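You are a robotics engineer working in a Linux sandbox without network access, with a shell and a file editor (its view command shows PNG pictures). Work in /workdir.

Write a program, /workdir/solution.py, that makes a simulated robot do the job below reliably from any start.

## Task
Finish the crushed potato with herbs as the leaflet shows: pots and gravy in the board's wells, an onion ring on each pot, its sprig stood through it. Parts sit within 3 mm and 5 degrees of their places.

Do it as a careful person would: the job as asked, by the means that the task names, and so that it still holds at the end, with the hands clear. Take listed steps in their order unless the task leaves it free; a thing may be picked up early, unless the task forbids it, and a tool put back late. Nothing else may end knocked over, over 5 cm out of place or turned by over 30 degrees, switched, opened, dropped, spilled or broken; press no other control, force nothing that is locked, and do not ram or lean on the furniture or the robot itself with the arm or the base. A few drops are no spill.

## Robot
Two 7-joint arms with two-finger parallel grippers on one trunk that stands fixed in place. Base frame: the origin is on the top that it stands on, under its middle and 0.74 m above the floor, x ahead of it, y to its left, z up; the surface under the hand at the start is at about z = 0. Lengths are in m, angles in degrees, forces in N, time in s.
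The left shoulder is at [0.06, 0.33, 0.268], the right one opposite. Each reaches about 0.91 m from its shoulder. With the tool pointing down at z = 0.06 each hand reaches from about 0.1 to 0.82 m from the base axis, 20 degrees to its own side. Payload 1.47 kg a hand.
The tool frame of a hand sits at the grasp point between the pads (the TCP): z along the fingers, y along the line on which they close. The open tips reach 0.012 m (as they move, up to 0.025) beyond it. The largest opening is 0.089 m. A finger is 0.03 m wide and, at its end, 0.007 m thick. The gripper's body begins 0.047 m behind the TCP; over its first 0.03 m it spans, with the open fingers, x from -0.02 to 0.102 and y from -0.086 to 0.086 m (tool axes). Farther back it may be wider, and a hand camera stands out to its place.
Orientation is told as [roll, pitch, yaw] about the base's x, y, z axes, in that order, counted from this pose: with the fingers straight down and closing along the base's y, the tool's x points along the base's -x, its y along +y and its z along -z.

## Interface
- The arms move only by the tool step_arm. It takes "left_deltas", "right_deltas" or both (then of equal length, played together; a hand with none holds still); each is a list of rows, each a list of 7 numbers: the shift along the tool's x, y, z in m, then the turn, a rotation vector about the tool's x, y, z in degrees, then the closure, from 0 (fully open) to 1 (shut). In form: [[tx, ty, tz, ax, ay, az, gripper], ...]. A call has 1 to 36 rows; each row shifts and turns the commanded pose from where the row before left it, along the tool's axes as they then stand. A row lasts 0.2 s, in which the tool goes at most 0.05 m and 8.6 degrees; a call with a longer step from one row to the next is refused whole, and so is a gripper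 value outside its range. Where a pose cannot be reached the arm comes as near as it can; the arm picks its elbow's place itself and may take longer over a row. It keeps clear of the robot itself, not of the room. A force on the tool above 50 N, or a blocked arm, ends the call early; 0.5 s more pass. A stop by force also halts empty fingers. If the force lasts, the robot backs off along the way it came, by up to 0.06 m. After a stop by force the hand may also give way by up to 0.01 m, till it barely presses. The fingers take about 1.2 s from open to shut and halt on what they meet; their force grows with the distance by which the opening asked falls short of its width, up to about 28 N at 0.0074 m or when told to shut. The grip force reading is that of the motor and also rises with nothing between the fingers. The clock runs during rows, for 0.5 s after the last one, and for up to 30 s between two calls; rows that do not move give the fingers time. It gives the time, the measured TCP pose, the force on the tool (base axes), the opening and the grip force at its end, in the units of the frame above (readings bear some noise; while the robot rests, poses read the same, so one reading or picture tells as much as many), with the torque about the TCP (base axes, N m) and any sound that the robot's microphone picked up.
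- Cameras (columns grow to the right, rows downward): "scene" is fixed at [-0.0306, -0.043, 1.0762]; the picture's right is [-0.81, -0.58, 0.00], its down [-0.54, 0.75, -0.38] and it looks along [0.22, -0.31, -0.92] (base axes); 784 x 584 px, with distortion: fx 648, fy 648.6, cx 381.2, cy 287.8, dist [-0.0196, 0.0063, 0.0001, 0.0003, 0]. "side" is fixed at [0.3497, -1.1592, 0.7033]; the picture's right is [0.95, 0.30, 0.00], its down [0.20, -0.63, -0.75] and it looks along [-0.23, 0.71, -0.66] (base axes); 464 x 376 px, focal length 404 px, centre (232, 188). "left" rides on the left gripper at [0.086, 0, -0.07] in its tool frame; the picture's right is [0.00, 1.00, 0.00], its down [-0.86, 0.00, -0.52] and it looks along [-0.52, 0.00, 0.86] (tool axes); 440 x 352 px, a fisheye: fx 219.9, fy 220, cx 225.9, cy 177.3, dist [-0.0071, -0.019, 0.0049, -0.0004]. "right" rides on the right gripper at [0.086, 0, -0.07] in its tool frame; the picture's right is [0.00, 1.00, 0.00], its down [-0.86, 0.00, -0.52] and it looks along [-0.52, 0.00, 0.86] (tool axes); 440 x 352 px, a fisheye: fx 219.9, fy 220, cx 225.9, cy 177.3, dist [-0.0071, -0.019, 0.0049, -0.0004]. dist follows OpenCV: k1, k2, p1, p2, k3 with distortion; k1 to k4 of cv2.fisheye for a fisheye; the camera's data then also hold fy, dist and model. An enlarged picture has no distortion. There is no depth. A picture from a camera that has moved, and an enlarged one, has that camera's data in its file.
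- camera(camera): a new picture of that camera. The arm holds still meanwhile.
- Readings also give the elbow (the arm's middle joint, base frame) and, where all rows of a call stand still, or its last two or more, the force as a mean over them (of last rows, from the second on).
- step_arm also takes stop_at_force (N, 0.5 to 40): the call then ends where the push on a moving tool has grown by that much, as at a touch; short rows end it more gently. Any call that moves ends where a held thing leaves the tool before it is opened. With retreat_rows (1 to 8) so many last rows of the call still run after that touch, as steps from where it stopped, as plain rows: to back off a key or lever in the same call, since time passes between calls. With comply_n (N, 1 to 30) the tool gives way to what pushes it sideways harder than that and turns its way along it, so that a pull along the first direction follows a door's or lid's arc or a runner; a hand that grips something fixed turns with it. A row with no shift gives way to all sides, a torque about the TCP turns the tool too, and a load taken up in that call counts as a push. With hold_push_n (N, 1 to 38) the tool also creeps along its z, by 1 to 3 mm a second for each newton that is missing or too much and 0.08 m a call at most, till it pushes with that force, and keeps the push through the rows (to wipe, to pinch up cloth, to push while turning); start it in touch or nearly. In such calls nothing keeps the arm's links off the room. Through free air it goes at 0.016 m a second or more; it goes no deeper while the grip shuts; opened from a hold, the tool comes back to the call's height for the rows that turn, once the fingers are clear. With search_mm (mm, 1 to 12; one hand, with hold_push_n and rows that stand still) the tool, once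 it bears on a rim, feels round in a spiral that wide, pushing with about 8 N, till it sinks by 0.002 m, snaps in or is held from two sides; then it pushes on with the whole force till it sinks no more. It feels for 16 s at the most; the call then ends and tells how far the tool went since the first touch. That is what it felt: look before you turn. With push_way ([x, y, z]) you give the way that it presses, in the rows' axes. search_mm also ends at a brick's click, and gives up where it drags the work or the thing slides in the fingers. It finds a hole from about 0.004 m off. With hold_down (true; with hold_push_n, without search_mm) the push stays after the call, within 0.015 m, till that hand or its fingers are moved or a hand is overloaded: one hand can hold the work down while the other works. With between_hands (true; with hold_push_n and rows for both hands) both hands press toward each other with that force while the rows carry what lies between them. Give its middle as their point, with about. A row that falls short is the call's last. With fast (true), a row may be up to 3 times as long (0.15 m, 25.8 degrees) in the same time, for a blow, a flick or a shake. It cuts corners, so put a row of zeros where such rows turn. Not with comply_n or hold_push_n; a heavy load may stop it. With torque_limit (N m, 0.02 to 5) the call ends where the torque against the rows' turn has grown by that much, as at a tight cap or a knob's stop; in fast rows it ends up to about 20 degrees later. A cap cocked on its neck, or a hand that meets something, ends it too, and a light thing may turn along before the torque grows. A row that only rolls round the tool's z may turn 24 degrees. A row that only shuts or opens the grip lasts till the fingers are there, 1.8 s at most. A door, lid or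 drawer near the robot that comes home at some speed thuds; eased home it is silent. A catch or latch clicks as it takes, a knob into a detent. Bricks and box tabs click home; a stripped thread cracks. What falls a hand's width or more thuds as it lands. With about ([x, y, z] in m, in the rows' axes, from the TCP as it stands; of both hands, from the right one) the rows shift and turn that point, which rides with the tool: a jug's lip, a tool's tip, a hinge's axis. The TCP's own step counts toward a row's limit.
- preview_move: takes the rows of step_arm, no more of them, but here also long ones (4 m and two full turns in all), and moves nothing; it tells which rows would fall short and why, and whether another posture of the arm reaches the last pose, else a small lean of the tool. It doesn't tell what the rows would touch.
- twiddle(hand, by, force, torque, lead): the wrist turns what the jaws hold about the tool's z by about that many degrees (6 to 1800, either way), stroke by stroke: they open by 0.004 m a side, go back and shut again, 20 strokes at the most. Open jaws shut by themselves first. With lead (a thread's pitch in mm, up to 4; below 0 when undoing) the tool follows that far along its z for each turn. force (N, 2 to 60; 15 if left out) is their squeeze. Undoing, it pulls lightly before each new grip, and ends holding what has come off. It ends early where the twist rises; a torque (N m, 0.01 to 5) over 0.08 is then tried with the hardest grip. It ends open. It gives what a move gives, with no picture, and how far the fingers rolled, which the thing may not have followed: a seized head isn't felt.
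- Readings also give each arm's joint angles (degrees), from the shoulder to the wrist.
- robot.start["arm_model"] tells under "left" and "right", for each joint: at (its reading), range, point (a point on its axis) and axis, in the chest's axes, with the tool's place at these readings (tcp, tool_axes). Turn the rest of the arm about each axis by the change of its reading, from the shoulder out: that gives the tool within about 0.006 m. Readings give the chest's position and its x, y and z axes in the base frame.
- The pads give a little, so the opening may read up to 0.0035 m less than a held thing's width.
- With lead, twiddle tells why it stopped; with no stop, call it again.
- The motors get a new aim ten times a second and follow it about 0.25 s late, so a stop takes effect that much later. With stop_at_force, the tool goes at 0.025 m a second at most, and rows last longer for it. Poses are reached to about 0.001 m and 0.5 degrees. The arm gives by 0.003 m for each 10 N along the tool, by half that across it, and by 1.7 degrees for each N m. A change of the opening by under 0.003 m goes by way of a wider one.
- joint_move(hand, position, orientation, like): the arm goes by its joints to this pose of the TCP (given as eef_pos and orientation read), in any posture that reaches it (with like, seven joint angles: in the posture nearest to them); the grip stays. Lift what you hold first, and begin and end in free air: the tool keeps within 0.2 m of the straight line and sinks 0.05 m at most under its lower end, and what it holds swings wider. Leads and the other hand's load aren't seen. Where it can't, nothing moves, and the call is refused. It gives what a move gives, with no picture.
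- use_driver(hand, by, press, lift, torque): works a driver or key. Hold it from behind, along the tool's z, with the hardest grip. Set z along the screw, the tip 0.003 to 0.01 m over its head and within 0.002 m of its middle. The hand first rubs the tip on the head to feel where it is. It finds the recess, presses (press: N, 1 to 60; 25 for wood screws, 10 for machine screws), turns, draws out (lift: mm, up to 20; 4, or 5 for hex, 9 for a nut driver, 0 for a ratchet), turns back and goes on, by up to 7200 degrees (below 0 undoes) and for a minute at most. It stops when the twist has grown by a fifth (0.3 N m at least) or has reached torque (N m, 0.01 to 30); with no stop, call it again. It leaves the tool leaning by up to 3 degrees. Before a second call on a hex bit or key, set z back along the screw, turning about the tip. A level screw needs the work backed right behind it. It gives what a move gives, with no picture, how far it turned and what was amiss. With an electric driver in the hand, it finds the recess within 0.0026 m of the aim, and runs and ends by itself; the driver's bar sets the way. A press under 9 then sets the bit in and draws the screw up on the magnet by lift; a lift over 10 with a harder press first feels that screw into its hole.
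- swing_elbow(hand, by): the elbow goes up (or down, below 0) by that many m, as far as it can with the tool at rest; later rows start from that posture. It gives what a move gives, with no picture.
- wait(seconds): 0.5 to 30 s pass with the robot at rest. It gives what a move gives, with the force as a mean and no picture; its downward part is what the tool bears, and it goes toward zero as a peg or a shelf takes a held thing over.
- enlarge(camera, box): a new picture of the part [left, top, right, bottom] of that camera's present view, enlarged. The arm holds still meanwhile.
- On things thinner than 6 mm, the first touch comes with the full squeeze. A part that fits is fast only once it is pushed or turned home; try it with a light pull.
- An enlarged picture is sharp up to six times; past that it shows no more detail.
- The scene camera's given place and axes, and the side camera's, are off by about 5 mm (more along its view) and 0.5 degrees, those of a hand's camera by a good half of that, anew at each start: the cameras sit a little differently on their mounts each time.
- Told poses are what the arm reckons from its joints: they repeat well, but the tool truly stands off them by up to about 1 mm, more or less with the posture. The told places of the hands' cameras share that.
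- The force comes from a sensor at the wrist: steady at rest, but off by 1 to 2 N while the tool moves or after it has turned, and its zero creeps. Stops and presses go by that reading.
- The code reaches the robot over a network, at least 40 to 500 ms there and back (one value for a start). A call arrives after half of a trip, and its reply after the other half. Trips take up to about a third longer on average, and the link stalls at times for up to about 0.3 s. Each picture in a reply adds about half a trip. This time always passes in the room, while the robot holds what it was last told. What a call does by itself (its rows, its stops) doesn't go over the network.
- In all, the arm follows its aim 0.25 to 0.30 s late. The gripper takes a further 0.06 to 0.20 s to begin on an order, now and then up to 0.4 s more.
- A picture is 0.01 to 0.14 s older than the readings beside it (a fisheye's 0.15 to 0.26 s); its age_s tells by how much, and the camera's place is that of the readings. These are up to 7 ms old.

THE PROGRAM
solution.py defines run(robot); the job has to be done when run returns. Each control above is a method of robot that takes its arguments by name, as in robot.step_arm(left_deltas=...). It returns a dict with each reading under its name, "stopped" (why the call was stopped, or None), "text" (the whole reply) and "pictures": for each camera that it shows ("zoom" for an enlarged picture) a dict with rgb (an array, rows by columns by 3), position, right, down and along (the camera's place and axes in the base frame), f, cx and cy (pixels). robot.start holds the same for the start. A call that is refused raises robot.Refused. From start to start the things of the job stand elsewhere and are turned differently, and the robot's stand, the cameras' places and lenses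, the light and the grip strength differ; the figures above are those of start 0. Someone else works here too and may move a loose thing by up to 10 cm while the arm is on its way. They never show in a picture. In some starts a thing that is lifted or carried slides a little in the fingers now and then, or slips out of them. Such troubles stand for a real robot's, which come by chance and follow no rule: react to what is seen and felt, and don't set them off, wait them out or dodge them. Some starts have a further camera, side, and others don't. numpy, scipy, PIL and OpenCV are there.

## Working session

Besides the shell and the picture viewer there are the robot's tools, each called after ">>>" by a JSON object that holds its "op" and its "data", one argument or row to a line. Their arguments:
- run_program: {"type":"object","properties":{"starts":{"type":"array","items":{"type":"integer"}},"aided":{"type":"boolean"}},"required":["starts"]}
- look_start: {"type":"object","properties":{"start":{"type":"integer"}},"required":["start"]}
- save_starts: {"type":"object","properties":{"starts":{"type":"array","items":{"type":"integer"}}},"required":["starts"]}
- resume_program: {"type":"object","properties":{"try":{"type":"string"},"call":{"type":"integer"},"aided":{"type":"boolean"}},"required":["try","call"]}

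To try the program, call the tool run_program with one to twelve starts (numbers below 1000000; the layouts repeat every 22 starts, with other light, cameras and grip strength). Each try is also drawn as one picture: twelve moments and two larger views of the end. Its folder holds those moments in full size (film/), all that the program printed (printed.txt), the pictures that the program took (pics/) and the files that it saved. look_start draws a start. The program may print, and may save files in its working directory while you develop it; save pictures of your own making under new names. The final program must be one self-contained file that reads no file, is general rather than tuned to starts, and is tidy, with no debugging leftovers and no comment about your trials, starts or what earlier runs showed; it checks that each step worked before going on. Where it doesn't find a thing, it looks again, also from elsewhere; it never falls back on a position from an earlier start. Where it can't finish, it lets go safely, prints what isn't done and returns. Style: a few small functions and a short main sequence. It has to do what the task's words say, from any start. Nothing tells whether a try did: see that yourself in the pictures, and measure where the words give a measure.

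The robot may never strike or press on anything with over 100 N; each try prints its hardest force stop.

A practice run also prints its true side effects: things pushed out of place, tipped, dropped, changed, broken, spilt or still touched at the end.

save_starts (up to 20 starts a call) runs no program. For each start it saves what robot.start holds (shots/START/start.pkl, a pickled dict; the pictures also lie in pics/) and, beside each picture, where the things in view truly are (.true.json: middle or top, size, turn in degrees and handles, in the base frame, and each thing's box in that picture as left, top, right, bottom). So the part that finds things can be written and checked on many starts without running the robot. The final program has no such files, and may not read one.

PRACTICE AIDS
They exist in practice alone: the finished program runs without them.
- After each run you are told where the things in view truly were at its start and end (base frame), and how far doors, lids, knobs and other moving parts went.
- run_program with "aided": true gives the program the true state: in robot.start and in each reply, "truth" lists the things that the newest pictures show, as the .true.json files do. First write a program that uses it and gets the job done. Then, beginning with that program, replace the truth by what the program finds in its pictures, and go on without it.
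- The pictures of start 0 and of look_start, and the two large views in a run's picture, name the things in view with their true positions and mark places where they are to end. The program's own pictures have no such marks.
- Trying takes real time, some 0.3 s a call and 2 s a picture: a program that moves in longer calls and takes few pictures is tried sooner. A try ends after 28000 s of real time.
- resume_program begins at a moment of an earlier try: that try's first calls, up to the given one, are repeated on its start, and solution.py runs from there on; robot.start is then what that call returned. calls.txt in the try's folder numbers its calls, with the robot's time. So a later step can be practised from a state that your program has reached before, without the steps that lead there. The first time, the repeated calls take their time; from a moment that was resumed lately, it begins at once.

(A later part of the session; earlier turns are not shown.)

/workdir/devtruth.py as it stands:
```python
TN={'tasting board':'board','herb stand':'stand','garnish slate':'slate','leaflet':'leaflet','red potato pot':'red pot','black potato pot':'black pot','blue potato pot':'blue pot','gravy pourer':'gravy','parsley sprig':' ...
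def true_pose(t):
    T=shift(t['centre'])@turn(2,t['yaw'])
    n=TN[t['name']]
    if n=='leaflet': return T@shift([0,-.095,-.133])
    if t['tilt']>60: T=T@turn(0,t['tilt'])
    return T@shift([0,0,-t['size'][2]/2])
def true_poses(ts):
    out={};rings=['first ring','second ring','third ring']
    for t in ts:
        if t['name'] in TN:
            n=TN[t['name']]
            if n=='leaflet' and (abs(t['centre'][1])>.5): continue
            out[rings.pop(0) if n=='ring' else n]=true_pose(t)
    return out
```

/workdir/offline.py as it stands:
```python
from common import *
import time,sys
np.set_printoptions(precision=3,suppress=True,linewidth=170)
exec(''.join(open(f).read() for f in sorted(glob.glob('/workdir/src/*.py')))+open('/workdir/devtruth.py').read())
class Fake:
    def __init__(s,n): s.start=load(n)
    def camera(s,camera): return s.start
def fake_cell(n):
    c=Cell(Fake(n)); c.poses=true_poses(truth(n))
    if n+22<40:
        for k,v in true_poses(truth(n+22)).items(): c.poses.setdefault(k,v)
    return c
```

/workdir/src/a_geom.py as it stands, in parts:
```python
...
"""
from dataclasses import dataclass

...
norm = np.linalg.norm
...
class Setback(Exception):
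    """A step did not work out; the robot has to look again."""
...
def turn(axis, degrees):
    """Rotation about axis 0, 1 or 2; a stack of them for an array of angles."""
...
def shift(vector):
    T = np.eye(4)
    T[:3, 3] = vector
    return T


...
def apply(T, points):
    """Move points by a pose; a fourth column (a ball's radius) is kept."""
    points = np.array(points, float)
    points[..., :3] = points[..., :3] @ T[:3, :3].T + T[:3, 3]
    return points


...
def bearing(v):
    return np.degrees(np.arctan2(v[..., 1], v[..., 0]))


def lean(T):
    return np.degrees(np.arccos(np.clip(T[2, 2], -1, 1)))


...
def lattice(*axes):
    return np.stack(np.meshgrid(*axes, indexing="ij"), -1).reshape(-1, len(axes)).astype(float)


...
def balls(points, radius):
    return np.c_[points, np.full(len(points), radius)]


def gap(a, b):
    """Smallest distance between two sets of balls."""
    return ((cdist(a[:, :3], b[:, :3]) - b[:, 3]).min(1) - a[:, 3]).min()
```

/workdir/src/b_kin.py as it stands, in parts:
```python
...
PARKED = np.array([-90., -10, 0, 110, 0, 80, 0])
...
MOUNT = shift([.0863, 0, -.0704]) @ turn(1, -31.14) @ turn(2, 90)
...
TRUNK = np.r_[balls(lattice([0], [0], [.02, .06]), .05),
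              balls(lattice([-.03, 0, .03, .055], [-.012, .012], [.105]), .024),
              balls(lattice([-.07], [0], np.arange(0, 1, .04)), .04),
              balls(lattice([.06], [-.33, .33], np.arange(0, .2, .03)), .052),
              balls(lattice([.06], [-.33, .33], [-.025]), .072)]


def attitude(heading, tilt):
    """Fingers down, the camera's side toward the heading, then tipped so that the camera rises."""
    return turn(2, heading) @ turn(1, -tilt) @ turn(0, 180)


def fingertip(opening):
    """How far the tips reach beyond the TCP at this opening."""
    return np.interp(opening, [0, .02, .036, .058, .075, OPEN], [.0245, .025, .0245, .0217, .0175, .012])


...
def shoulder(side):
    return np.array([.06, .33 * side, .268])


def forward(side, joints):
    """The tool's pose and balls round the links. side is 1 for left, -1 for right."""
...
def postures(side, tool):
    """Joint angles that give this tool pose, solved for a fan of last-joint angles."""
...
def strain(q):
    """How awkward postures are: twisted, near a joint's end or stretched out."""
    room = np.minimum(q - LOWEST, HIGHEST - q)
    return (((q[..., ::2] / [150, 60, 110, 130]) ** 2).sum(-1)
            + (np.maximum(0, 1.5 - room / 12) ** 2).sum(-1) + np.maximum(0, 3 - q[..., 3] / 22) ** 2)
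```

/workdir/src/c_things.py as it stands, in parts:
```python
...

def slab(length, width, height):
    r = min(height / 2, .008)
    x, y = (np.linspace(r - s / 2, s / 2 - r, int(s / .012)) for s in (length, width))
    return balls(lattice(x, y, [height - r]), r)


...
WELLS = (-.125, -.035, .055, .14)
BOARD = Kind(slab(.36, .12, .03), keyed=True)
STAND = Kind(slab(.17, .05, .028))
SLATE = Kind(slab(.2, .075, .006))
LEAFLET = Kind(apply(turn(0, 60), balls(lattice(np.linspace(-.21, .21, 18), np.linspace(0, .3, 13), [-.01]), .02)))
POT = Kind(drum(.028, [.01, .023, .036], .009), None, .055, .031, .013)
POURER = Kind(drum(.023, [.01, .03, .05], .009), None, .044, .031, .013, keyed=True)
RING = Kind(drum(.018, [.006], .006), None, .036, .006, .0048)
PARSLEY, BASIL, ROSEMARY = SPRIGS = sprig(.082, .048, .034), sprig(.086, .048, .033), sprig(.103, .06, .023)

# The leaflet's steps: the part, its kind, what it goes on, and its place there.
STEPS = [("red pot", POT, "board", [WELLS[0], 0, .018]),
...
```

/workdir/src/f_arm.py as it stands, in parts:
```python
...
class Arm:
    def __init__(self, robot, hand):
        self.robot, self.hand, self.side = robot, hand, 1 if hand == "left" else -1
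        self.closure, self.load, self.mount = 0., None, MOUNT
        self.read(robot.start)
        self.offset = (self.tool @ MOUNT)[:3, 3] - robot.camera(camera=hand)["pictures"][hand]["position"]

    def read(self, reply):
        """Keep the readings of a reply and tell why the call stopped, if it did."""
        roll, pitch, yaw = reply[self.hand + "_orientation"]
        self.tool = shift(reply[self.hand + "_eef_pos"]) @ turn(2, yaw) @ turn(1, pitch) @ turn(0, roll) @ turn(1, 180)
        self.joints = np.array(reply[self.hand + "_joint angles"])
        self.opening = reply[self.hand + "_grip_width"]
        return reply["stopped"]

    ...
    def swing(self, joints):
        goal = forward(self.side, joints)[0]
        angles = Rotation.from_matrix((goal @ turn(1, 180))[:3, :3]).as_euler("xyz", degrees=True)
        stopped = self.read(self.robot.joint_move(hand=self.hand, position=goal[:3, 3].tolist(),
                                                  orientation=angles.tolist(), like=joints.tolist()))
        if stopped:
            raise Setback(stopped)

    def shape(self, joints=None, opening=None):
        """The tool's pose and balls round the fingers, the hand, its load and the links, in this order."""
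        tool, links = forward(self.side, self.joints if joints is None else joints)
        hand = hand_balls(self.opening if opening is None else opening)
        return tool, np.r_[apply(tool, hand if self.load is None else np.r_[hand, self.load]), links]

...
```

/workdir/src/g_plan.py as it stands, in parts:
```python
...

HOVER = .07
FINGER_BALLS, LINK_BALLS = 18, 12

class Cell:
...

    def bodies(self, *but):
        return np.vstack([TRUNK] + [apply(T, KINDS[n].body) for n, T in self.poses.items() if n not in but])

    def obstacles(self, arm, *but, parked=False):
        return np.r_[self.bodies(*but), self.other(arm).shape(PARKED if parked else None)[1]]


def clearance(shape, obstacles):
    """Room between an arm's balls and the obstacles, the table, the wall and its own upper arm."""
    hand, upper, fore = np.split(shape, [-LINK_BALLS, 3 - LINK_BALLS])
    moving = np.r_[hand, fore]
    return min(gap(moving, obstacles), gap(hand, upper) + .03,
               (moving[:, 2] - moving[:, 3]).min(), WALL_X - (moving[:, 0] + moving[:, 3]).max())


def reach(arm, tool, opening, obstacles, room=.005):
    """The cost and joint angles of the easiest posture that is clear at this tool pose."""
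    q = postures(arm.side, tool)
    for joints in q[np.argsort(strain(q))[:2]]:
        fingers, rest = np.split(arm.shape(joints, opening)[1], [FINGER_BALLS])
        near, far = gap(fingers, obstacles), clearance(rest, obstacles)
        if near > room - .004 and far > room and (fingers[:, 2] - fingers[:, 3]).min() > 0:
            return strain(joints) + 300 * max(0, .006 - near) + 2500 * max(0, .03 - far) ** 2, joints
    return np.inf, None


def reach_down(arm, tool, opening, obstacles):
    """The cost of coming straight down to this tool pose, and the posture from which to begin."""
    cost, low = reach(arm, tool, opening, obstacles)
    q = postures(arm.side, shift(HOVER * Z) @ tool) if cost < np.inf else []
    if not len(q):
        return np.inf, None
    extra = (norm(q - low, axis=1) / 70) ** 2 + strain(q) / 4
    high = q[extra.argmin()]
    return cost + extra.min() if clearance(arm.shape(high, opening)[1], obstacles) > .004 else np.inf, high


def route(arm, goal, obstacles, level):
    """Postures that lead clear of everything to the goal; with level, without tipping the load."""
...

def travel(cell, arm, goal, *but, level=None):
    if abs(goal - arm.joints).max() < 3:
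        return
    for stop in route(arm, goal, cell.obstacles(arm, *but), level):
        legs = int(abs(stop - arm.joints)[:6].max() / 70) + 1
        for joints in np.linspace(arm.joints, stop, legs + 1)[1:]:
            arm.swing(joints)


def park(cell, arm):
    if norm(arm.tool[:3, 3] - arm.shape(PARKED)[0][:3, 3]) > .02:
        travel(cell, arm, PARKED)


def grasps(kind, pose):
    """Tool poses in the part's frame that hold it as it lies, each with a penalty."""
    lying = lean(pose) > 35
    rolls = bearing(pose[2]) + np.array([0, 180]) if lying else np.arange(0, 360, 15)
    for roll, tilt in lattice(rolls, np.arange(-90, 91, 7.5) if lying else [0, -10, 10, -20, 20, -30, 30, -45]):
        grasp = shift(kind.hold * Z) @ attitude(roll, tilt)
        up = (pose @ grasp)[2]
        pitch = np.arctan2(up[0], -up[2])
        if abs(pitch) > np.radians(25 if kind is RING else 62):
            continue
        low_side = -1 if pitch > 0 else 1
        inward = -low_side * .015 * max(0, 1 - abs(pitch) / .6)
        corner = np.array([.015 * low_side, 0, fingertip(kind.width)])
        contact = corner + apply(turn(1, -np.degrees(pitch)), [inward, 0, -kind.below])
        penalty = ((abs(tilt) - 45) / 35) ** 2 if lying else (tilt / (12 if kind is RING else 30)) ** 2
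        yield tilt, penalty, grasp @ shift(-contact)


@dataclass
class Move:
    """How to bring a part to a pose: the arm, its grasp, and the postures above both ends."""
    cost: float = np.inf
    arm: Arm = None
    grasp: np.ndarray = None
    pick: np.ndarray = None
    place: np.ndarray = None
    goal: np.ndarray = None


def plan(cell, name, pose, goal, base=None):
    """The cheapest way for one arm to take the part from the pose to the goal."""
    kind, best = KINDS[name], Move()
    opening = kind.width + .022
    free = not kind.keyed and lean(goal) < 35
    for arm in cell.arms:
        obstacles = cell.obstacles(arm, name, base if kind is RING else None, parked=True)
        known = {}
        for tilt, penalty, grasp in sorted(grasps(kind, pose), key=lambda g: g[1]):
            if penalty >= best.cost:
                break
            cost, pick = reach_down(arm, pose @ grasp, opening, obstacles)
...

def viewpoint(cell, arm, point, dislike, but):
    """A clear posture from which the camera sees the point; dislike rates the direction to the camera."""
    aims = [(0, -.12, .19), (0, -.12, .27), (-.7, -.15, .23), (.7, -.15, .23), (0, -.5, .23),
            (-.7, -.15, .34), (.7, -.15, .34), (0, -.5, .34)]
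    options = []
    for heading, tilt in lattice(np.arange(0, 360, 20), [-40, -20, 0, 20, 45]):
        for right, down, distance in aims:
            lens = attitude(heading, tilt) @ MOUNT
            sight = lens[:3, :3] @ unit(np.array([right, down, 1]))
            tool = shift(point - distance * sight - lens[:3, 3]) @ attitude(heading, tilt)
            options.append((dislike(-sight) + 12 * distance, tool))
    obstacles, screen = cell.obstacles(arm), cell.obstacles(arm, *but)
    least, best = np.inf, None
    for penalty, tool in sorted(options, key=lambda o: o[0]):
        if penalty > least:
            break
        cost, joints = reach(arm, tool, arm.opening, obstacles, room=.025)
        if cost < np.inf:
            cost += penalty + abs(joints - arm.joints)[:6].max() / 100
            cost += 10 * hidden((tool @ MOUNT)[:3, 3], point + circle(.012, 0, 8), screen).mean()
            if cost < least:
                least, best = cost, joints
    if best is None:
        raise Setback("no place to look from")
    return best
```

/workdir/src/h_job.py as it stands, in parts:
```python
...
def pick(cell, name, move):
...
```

View /workdir/v/a.png

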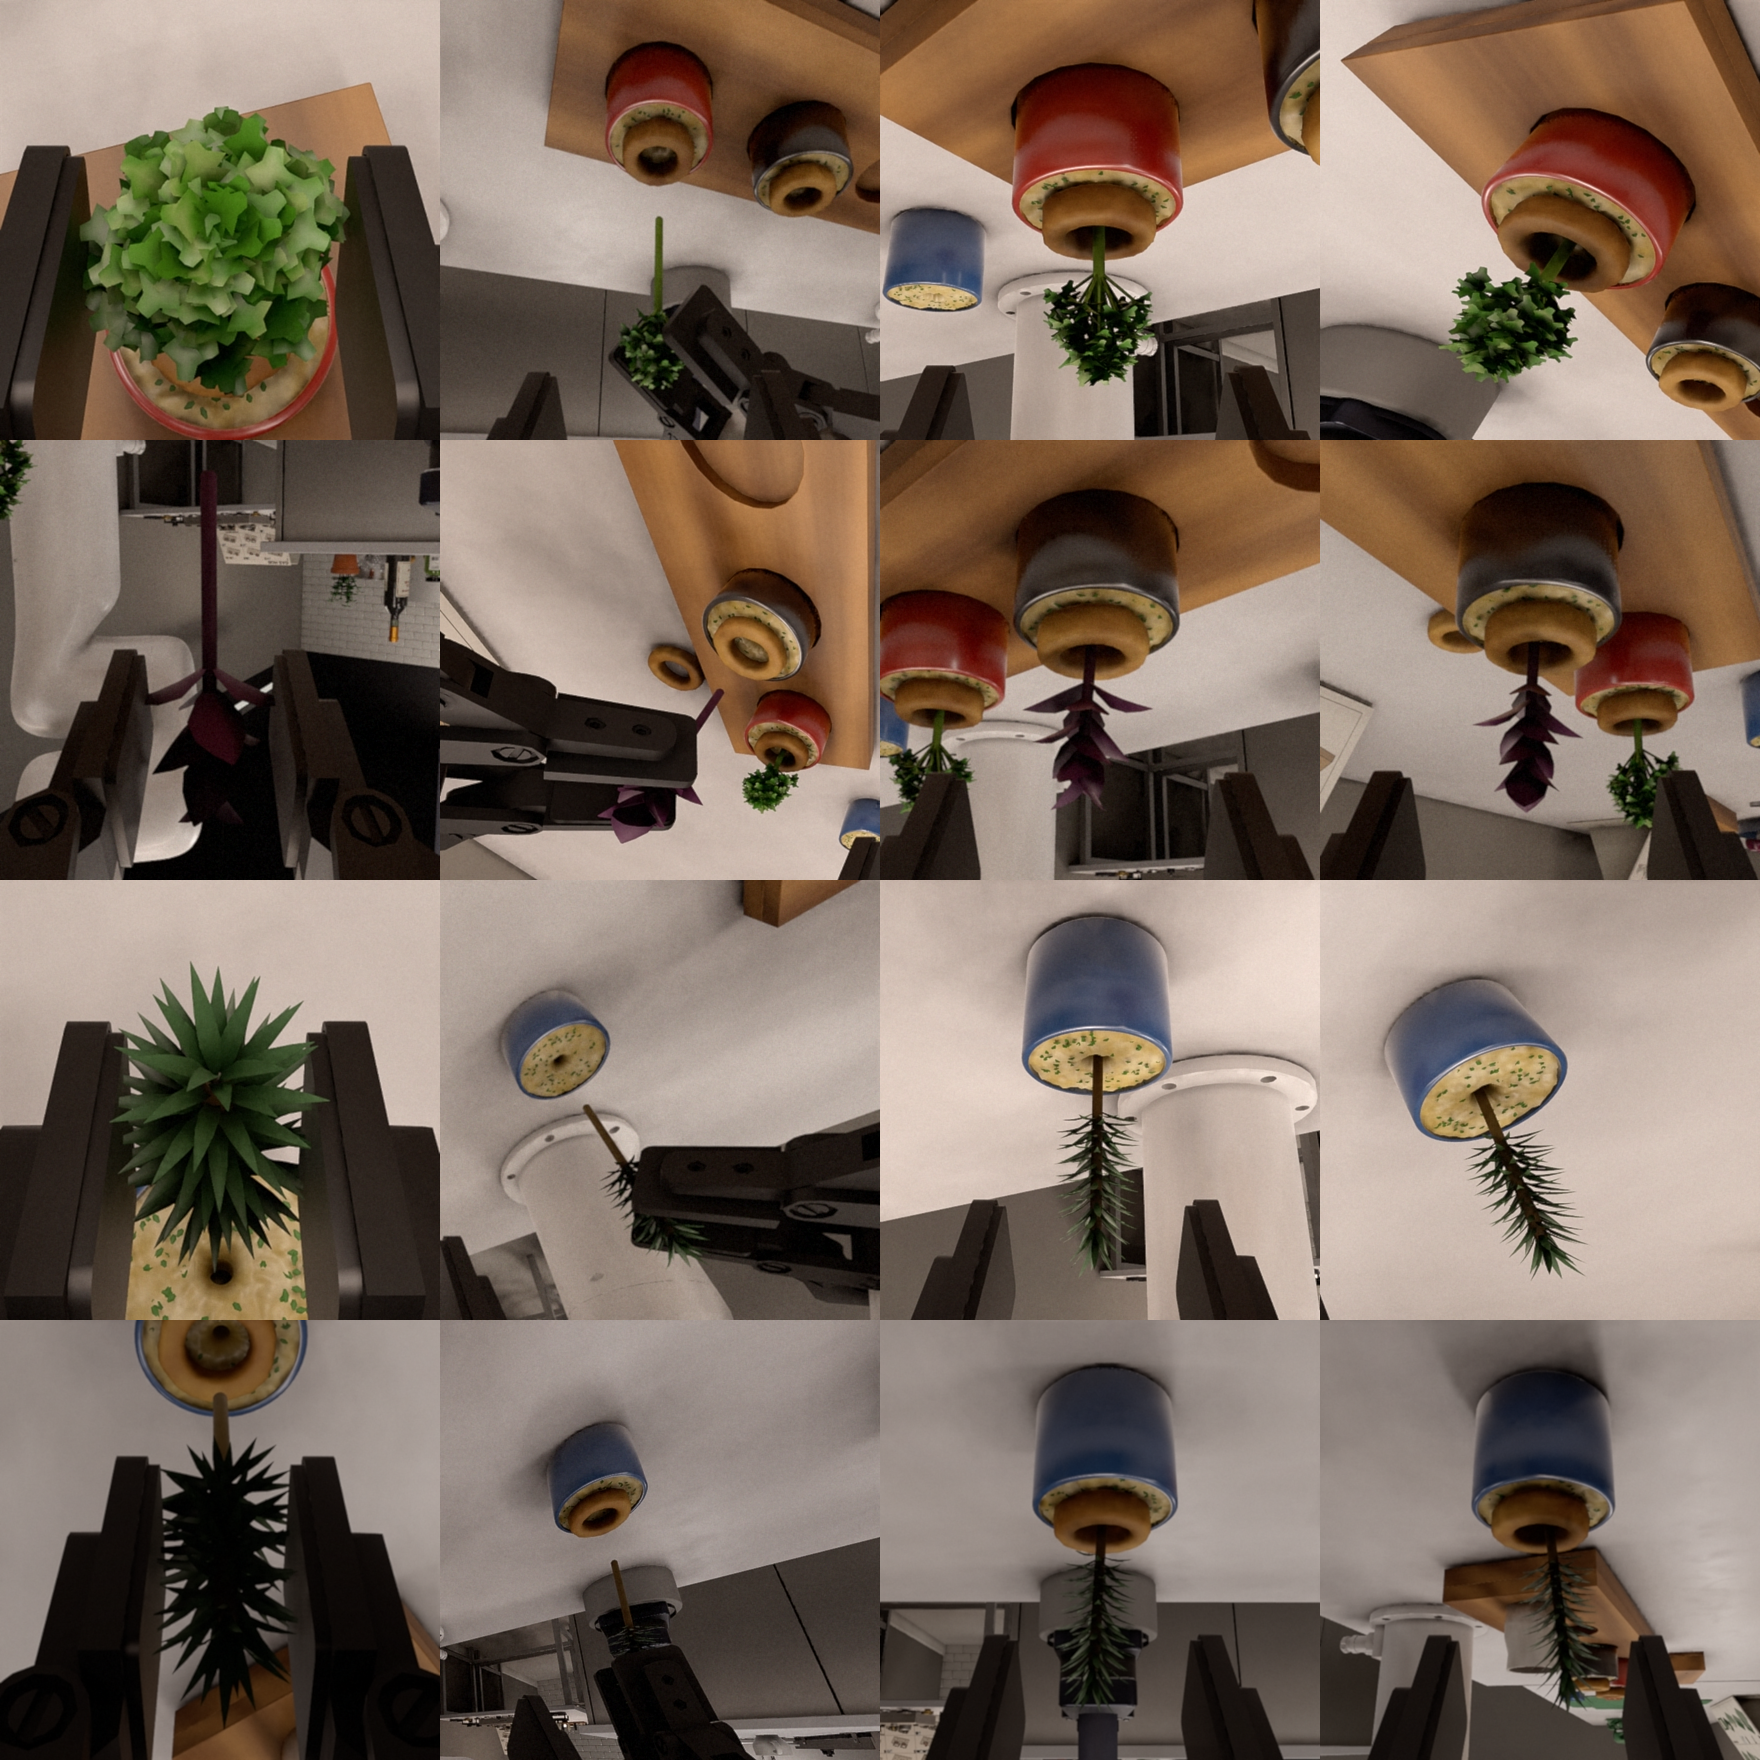

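```bash
cd /workdir && cp -r src src_v1 && python - <<'EOF'
import re
def sub(f,a,b):
    s=open(f).read(); assert a in s,(f,a); open(f,'w').write(s.replace(a,b))
sub('src/a_geom.py','from dataclasses import dataclass','from dataclasses import dataclass, replace')
f='src/c_things.py'
sub(f,'''def slab(length, width, height):
    r = min(height / 2, .008)
''','''def slab(length, width, height, r=.008):
''')
sub(f,'slab(.2, .075, .006)','slab(.2, .075, .004)')
s=open(f).read();i=s.index("# The leaflet's steps")
open(f,'w').write(s[:i]+'''# Each part's step in the leaflet, its kind, what it goes on, and its place there.
PARTS = {"red pot": (2, POT, "board", [WELLS[0], 0, .018]),
         "black pot": (2, POT, "board", [WELLS[1], 0, .018]),
         "blue pot": (2, POT, "board", [WELLS[2], 0, .018]),
         "gravy": (3, POURER, "board", [WELLS[3], 0, .018]),
         "first ring": (4, RING, "red pot", [0, 0, .045]),
         "second ring": (4, RING, "black pot", [0, 0, .045]),
         "third ring": (4, RING, "blue pot", [0, 0, .045]),
         "basil": (5, BASIL, "black pot", [0, 0, .02]),
         "parsley": (5, PARSLEY, "red pot", [0, 0, .02]),
         "rosemary": (5, ROSEMARY, "blue pot", [0, 0, .02])}
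STEP, KINDS, BASE, SEAT = (dict(zip(PARTS, column)) for column in zip(*PARTS.values()))
KINDS.update(board=BOARD, stand=STAND, slate=SLATE, leaflet=LEAFLET)

''')
f='src/b_kin.py'
sub(f,'''              balls(lattice([.06], [-.33, .33], np.arange(0, .2, .03)), .052),
              balls(lattice([.06], [-.33, .33], [-.025]), .072)]
''','''              balls(lattice([.06], [-.33, .33], np.arange(0, .2, .03)), .056),
              balls(lattice([.06], [-.33, .33], [-.025]), .072)]
''')
f='src/f_arm.py'
sub(f,"self.closure, self.load, self.mount = 0., None, MOUNT","self.closure, self.load, self.mount, self.shunned = 0., None, MOUNT, []")
sub(f,'''        stopped = self.read(self.robot.joint_move(hand=self.hand, position=goal[:3, 3].tolist(),
                                                  orientation=angles.tolist(), like=joints.tolist()))
        if stopped:
            raise Setback(stopped)
''','''        try:
            return self.read(self.robot.joint_move(hand=self.hand, position=goal[:3, 3].tolist(),
                                                   orientation=angles.tolist(), like=joints.tolist()))
        except self.robot.Refused as why:
            return str(why)
''')
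f='src/g_plan.py'
sub(f,"HOVER = .07\n","HOVER, SLACK, AWKWARD = .07, .016, 5.5\n")
sub(f,'''        return np.r_[self.bodies(*but), self.other(arm).shape(PARKED if parked else None)[1]]
''','''        """The things, the other arm with the berth it needs, and whatever may stand beside the job."""
        other = self.other(arm)
        column = balls(shoulder(other.side) - lattice([0], [0], [.06, .1, .14, .18, .22]), .052)
        ys = [T[1, 3] for T in self.poses.values()] or [-1, 1]
        beyond = np.r_[min(ys) - np.arange(.36, 1, .12), max(ys) + np.arange(.36, 1, .12)]
        return np.r_[self.bodies(*but), np.r_[other.shape(PARKED if parked else None)[1], column] + [0, 0, 0, .035],
                     balls(lattice(np.arange(0, .7, .12), beyond, [.1]), .14)]
''')
sub(f,"gap(hand, upper) + .03,","gap(hand, upper) - .01,")
sub(f,'''            return strain(joints) + 300 * max(0, .006 - near) + 2500 * max(0, .03 - far) ** 2, joints
''','''            failed = sum(abs(joints - q).max() < 25 for q in arm.shunned)
            return strain(joints) + 200 * max(0, .005 - near) + 2000 * max(0, .03 - far) ** 2 + 2 * failed, joints
''')
sub(f,'''    high = q[extra.argmin()]
''','''    high, cost = q[extra.argmin()], cost + ((180 - lean(tool)) / 50) ** 2
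''')
s=open(f).read()
i=s.index('def travel');j=s.index('def park')
s=s[:i]+'''def legs(arm, a, b):
    """Stops between two postures that keep the tool near a straight line from each to the next."""
    track = np.array([forward(arm.side, q)[0][:3, 3] for q in np.linspace(a, b, 9)])
    bulge = abs(track - np.linspace(track[0], track[-1], 9))
    if (bulge < [.08, .08, .025]).all() and abs(a - b)[:6].max() < 80:
        return [b]
    return legs(arm, a, (a + b) / 2) + legs(arm, (a + b) / 2, b)


def travel(cell, arm, goal, *but, level=None):
    if abs(goal - arm.joints).max() < 3:
        return
    arm.shunned.append(goal)
    for stop in route(arm, goal, cell.obstacles(arm, *but), level):
        for joints in legs(arm, arm.joints, stop):
            stopped = arm.swing(joints)
            if stopped:
                raise Setback(stopped)
    arm.shunned.pop()


'''+s[j:]
i=s.index('def grasps');j=s.index('def viewpoint')
s=s[:i]+'''def grasps(kind, pose):
    """Tool poses in the part's frame that hold it as it lies, each with a penalty."""
    options = lattice(np.arange(0, 360, 15), [0, -10, 10, -20, 20, -30, 30, -45], [1])
    if lean(pose) > 35:
        options = lattice(bearing(pose[2]) + np.array([0, 180, -15, 15, 165, 195]), np.arange(-150, 151, 7.5), [1, .5])
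    for roll, tilt, depth in options:
        grasp = shift(kind.hold * Z) @ attitude(roll, tilt)
        up = (pose @ grasp)[2]
        pitch = np.degrees(np.arctan2(up[0], -up[2]))
        if abs(pitch) < (25 if kind is RING else 62):
            low_side = -1 if pitch > 0 else 1
            inward = -low_side * .015 * max(0, 1 - abs(pitch) / 35)
            corner = np.array([.015 * low_side, 0, fingertip(kind.width)])
            contact = corner + apply(turn(1, -pitch), [inward, 0, -kind.below * depth])
            yield 3 * (1 - depth) + 6 * abs(up[1]) + (kind is RING) * (pitch / 12) ** 2, grasp @ shift(-contact)


@dataclass
class Move:
    """How to bring a part to a pose: the arm, its grasp, and the postures above both ends."""
    cost: float = np.inf
    arm: Arm = None
    grasp: np.ndarray = None
    pick: np.ndarray = None
    place: np.ndarray = None
    goal: np.ndarray = None
    final: bool = True


def pickups(cell, name, pose, limit=np.inf):
    """The ways to take the part up from this pose, cheapest first."""
    kind, moves = KINDS[name], []
    options = sorted(grasps(kind, pose), key=lambda option: option[0])
    for arm in cell.arms:
        obstacles = cell.obstacles(arm, name, kind is RING and BASE[name], parked=True)
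        for penalty, grasp in options:
            if penalty < limit:
                cost, joints = reach_down(arm, pose @ grasp, kind.width + SLACK, obstacles)
                moves.append(Move(cost + penalty, arm, grasp, joints))
    return sorted(moves, key=lambda move: move.cost)


def plan(cell, name, moves, goal):
    """The cheapest of these pickups together with a way to put the part down at the goal."""
    kind, best, known = KINDS[name], Move(), {}
    free = not kind.keyed and lean(goal) < 35
    obstacles = {arm: cell.obstacles(arm, name, kind is RING and BASE[name], parked=True) for arm in cell.arms}
    for move in moves:
        if move.cost >= best.cost:
            break
        key = move.arm, *move.grasp[2 if free else slice(3), :3].round(3).ravel()
        if key not in known:
            known[key] = min((reach_down(move.arm, goal @ spin @ move.grasp, kind.width + SLACK, obstacles[move.arm])
                              for spin in turn(2, np.arange(0, 360 if free else 1, 15))), key=lambda end: end[0])
        if move.cost + known[key][0] < best.cost:
            best = replace(move, cost=move.cost + known[key][0], place=known[key][1], goal=goal)
    return best


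def stopover(cell, name, moves):
    """A move to a free spot on the table from which the part's place is easy to reach, at the cost of both."""
    kind, pose, bodies = KINDS[name], cell.poses[name], cell.bodies(name)
    spots = lattice(np.arange(.14, .5, .03), cell.poses["leaflet"][1, 3] + np.arange(-.36, .4, .03), [.03])
    spots = spots[apply(np.linalg.inv(cell.poses["leaflet"]), spots)[:, 1] < 0]
    room = (cdist(spots, bodies[:, :3]) - bodies[:, 3]).min(1)
    rests = [turn(2, bearing(cell.place(name)[:, 0]))]
    if kind in SPRIGS:
        rests = (shift(kind.width / 2 * Z) @ turn(2, np.arange(0, 360, 60)) @ turn(1, 90)
                 @ turn(2, 180 - bearing(pose[2])) @ shift(-kind.hold * Z))
    best = Move()
    for _ in range(5):
        spot = spots[np.argmax(np.minimum(room, .1) - .08 * norm(spots - pose[:3, 3], axis=1) - (room < .05))]
        room[norm(spots - spot, axis=1) < .15] = -1
        for rest in shift(spot * [1, 1, 0]) @ np.array(rests):
            move = plan(cell, name, moves[:40], rest) if gap(apply(rest, kind.body), bodies) > .02 else Move()
            if move.cost + 2 < best.cost:
                move.cost += 1 + plan(cell, name, pickups(cell, name, rest, limit=1), cell.place(name)).cost
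                best = min(best, move, key=lambda option: option.cost)
    return replace(best, final=False)


def choose_move(cell, name, direct=False):
    moves = pickups(cell, name, cell.poses[name])
    move = plan(cell, name, moves, cell.place(name))
    if move.cost > AWKWARD and not direct:
        move = min(move, stopover(cell, name, moves), key=lambda option: option.cost)
    return move


'''+s[j:]
s=s.replace('''    def bodies(self, *but):''','''    def place(self, name):
        return self.poses[BASE[name]] @ shift(SEAT[name])

    def bodies(self, *but):''')
open(f,'w').write(s)
EOF
cat > plantest.py <<'EOF'
from offline import *
for n in map(int,sys.argv[1:]):
    c=fake_cell(n);t=time.time();out=[]
    miss=[k for k in KINDS if k not in c.poses]
    if 'board' in miss or 'leaflet' in miss: print(n,'missing',miss);continue
    todo=[p for p in PARTS]
    while todo:
        cand=[p for p in todo if STEP[p]==STEP[todo[0]]]
        if any(p in miss for p in cand): name=[p for p in cand if p in miss][0]
        else:
            ms={}
            for p in cand:
                ms[p]=choose_move(c,p,True)
                if ms[p].cost<AWKWARD: break
            name=min(ms,key=lambda p:ms[p].cost);m=ms[name]
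            if m.cost>AWKWARD: m=choose_move(c,name)
            out.append(f"{name[:5]} {m.arm.hand[0] if m.arm else '!!'}{m.cost:.1f}{'' if m.final else 'S'}")
        c.poses[name]=c.place(name);todo.remove(name)
    print(n,' | '.join(out),round(time.time()-t),flush=True)
EOF
export OMP_NUM_THREADS=1; (python plantest.py 7 9 0 1 2 3 4 5 6 8 10 > p1.txt 2>&1 & python plantest.py 13 12 11 14 15 16 17 18 19 20 21 > p2.txt 2>&1; wait); cat p1.txt p2.txt
```

```text
7 red p l0.7 | black l0.4 | blue  l1.3 | gravy l0.9 | first r0.9 | secon l1.7 | third r6.9 | parsl l2.6 | rosem l0.4 | basil l3.8 23
9 red p l1.6 | black l0.7 | blue  l0.4 | gravy l0.7 | first l2.1 | secon l0.5 | third l0.4 | parsl r4.0 | rosem r0.4 | basil r5.0 17
0 red p l0.4 | black l0.5 | blue  r1.0 | gravy r3.1 | first r1.1 | secon r1.7 | third r2.1 | basil r3.1 | parsl l5.1 | rosem r0.5 13
1 red p l1.0 | black l0.5 | blue  r0.6 | gravy r2.1 | first r0.6 | secon r1.4 | third r1.6 | basil r4.0 | parsl r4.6 | rosem r0.5 12
2 red p r0.4 | black l0.4 | blue  l1.1 | gravy r0.8 | secon r0.8 | third r1.8 | first r6.9 | basil l3.3 | parsl r4.7 | rosem r0.3 18
3 red p l1.4 | black l0.4 | blue  r0.4 | gravy l0.6 | secon l0.4 | third r0.5 | first r7.9 | basil l3.4 | parsl l4.5 | rosem r0.4 18
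4 red p l1.8 | black l0.4 | blue  r0.5 | gravy l1.2 | first l0.4 | secon l0.4 | third l2.4 | basil r2.9 | rosem l0.3 | parsl r6.8S 46
5 red p r1.5 | black r0.9 | blue  r1.1 | gravy r1.5 | first r1.3 | secon r2.1 | third r3.4 | basil r3.8 | parsl r5.3 | rosem r0.6 14
6 red p r0.9 | black l1.3 | blue  r0.5 | gravy r1.2 | first r2.7 | secon r2.3 | third r0.8 | basil r3.7 | parsl r4.7 | rosem r0.4 14
8 red p r0.6 | black r0.4 | blue  r0.6 | gravy r2.3 | first r0.3 | secon r0.7 | third r1.2 | basil r4.6 | parsl r4.4 | rosem r0.6 12
10 red p l0.4 | black l0.3 | blue  l0.8 | gravy l2.8 | first l4.5 | third l0.4 | secon !!inf | basil r2.4 | parsl r3.1 | rosem l0.3 12
13 red p l0.4 | black r0.6 | blue  l0.4 | gravy l1.0 | first r1.7 | secon l2.1 | third r7.6 | basil r2.2 | rosem l0.4 | parsl r11.9S 22
12 red p r0.4 | black r1.3 | blue  r1.4 | gravy l1.7 | first r3.2 | secon r0.5 | third r1.6 | basil r3.0 | rosem r0.3 | parsl r6.5S 33
11 red p l0.5 | black l2.4 | blue  l1.6 | gravy l1.0 | first r0.9 | secon l0.9 | third l0.5 | basil r2.4 | parsl l3.3 | rosem l0.4 14
14 red p r0.4 | black r0.4 | blue  l0.9 | gravy r1.1 | first r0.4 | secon l4.0 | third r1.3 | basil r4.0 | parsl r4.5 | rosem r0.4 13
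15 red p l0.3 | black l0.9 | blue  r0.7 | gravy l0.8 | first r0.6 | secon l1.8 | third r0.8 | basil r4.1 | parsl l3.8 | rosem r0.3 14
16 red p r0.4 | black r0.3 | blue  r1.2 | gravy l0.5 | first r3.9 | secon r0.3 | third r2.6 | basil r3.4 | parsl r4.0 | rosem r0.2 12
17 red p l0.6 | black l0.5 | blue  r0.5 | gravy l3.4 | first r0.5 | secon r2.5 | third r5.2 | basil l3.7 | parsl r4.0 | rosem r0.4 14
18 red p l0.6 | black l0.4 | blue  r0.5 | gravy l1.5 | first r1.3 | secon l0.5 | third l1.4 | basil r3.1 | parsl r3.3 | rosem r0.5 12
19 red p l0.3 | black r0.7 | blue  l0.4 | gravy r0.9 | first l2.4 | secon l0.4 | third r0.4 | basil r2.9 | rosem r0.3 | parsl r4.2S 32
20 red p l0.8 | black r1.3 | blue  r0.7 | gravy r0.8 | first r1.5 | secon r1.8 | third r1.4 | basil r4.5 | parsl r3.0 | rosem r0.4 13
21 red p l1.1 | black l0.6 | blue  l0.3 | gravy l0.7 | first r1.9 | secon l0.7 | third l1.5 | basil r3.1 | parsl l4.6 | rosem l0.3 14
```

```bash
cd /workdir && cat > t.py <<'EOF'
from offline import *
for n,name in [(10,'second ring'),(3,'first ring'),(13,'third ring'),(2,'first ring'),(7,'third ring')]:
    c=fake_cell(n)
    for p in list(PARTS)[:4]: c.poses[p]=c.place(p)
    pose=c.poses[name];print(n,pose[:3,3],{k:round(gap(apply(T,KINDS[k].body),apply(pose,RING.body)),3) for k,T in c.poses.items() if gap(apply(T,KINDS[k].body),apply(pose,RING.body))<.08},gap(TRUNK,apply(pose,RING.body)))
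    rows=[]
    for arm in c.arms:
        ob=c.obstacles(arm,name,parked=True)
        for pen,g in grasps(RING,pose):
            q=postures(arm.side,pose@g)
            if not len(q): continue
            j=q[strain(q).argmin()];f,rest=np.split(arm.shape(j,.052)[1],[18])
            rows.append([arm.side,pen,strain(j),gap(f,ob),clearance(rest,ob),gap(rest[:-12],rest[-12:-9]),gap(rest[:-12],ob),gap(rest[-9:],ob),bearing((pose@g)[:,0]),*j.round()])
    rows=np.array(rows);rows=rows[np.argsort(rows[:,1]*.003+rows[:,2]*.003-np.minimum(rows[:,4],rows[:,3]+.006))]
    print(rows[:4])
EOF
python t.py
```

```text
10 [ 0.154 -0.351  0.   ] {'slate': np.float64(0.076), 'second ring': np.float64(-0.012)} 0.012369534497976009
[[  -1.       2.778    4.174    0.018    0.019    0.044    0.019    0.057  -14.      62.      75.     -90.     168.    -113.     -76.      93.   ]
 [  -1.       2.778    4.353    0.012    0.017    0.042    0.017    0.043    1.     -81.      74.      89.     169.     113.     -77.     -99.   ]
 [  -1.       2.778    4.23     0.011    0.016    0.041    0.016    0.031  -29.      84.     -76.     -89.     168.     114.     -73.     -84.   ]
 [  -1.       2.778    4.333    0.005    0.014    0.04     0.014    0.053   16.    -103.     -75.      88.     169.    -115.     -70.      78.   ]]
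3 [ 0.168 -0.311  0.005] {'slate': np.float64(0.001), 'first ring': np.float64(-0.012), 'basil': np.float64(0.078)} 0.026084473890773258
[[  -1.       0.694    3.888    0.005    0.011    0.023    0.011    0.034   57.     -69.     -39.      71.     171.    -133.     -40.      78.   ]
 [  -1.       0.694    4.327    0.005    0.013    0.035    0.013    0.042   12.     -87.     -45.      77.     171.    -124.     -49.     102.   ]
 [  -1.       0.694    4.062    0.006    0.011    0.024    0.011    0.036  -33.      90.     -39.     -72.     171.     132.     -40.     -81.   ]
 [  -1.       2.778    2.366    0.006    0.012    0.038    0.012    0.052  132.       5.       6.     -28.     161.    -159.     -34.       6.   ]]
13 [ 0.172 -0.324  0.   ] {'slate': np.float64(0.026), 'third ring': np.float64(-0.012)} 0.02686658190291126
[[  -1.       2.778    3.604    0.025    0.032    0.053    0.032    0.054   18.      60.     -70.     -78.     177.     -65.      87.      36.   ]
 [  -1.       0.694    4.451    0.033    0.017    0.04     0.017    0.044    3.     -96.     -45.      80.     171.    -122.     -49.     102.   ]
 [  -1.       0.694    3.991    0.014    0.014    0.029    0.014    0.037   48.     -79.     -41.      75.     171.    -128.     -41.      75.   ]
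 [  -1.       2.778    3.959    0.014    0.025    0.048    0.025    0.033  -42.      88.     -81.     -88.     168.     112.     -73.     -66.   ]]
2 [ 0.11 -0.22  0.  ] {'first ring': np.float64(-0.012)} 0.03519996655854804
[[  -1.       2.778    2.914    0.038    0.035    0.061    0.035    0.055   61.      17.     -51.      68.     177.      52.      68.     -33.   ]
 [  -1.       2.778    3.172    0.035    0.035    0.06     0.042    0.055   76.      20.     -58.      74.     176.      55.      72.     -45.   ]
 [  -1.       2.778    3.57     0.028    0.035    0.057    0.039    0.052   91.      25.     -66.      79.     177.      60.      77.     -57.   ]
 [  -1.       0.694    4.046    0.039    0.024    0.046    0.024    0.024   61.     -37.     -51.      82.     170.    -118.     -54.     102.   ]]
7 [ 0.135 -0.238  0.005] {'third ring': np.float64(-0.012), 'slate': np.float64(0.001)} 0.03514607566565234
[[  -1.       0.694    4.387    0.012    0.02     0.031    0.02     0.044    7.     135.     -44.     -75.     170.     128.     -44.     -75.   ]
 [  -1.       0.694    2.729    0.008    0.012    0.026    0.012    0.039  172.       3.      -4.      26.     165.    -163.     -28.      21.   ]
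 [  -1.       2.778    3.616    0.014    0.032    0.049    0.032    0.04     7.     -19.     -89.      81.     177.      73.     108.     -24.   ]
 [  -1.       0.694    4.392    0.01     0.019    0.036    0.019    0.022   22.     -55.     -44.      79.     171.    -121.     -51.     123.   ]]
```

```bash
cd /workdir && cat > ed.py <<'EOF'
def sub(f,a,b):
    f='/workdir/'+(f if '.' in f else __import__('glob').glob(f'src/{f}_*.py')[0])
    s=open(f).read(); assert s.count(a)==1,(f,a,s.count(a)); open(f,'w').write(s.replace(a,b))
def span(f,a,b,new):
    f='/workdir/'+(f if '.' in f else __import__('glob').glob(f'src/{f}_*.py')[0])
    s=open(f).read(); i=s.index(a); j=s.index(b,i) if b else len(s); open(f,'w').write(s[:i]+new+s[j:])
EOF
python - <<'EOF'
from ed import *
sub('g',"[0, -10, 10, -20, 20, -30, 30, -45], [1])","np.arange(-40, 41, 10), [1])")
sub('g',"abs(pitch) < (25 if kind is RING else 62)","abs(pitch) < 62")
sub('g',"(pitch / 12) ** 2","(pitch / 22) ** 2")
EOF
cat > t.py <<'EOF'
from offline import *
for n,name in [(10,'second ring'),(3,'first ring'),(13,'third ring'),(2,'first ring'),(7,'third ring'),(17,'third ring'),(10,'first ring')]:
    c=fake_cell(n)
    for p in list(PARTS)[:4]: c.poses[p]=c.place(p)
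    m=choose_move(c,name,True);print(n,m.cost,m.arm.hand,180-lean(m.grasp),m.pick.round(),m.place.round())
EOF
python t.py
```

```text
10 4.430120478151851 right 30.0 [-14. -40.   1. 173.   1.  78.   0.] [49. 32.  6. 83.  1. 95.  9.]
3 3.967911013763078 right 30.0 [ 12. -37.  -1. 170.  -1.  77.   0.] [ 64.  44.   2.  64.   8. 101.  18.]
13 3.8396094882508276 right 30.0 [  3. -35.   0. 170.   0.  75.   0.] [ 48.  18.   3. 105.   6.  87.  12.]
2 3.888925205121832 right 30.0 [ 61. -34.  11. 169.   2.  74.  -9.] [63. 37.  2. 75.  2. 98.  6.]
7 3.7511791530562886 right 30.0 [ 46. -35.   5. 168.   2.  76.  -3.] [56. 34.  5. 80.  5. 95. 15.]
17 3.650202163271136 right 30.0 [ 75. -29.   8. 166.   6.  73.   0.] [ 41.   7.  23. 119.  -2.  84.   3.]
10 2.5985023894899673 left 19.99999999999997 [ 49.   3.  28. 136.  14.  57.  33.] [ 50.  15.   1. 108.   2.  78.   6.]
```

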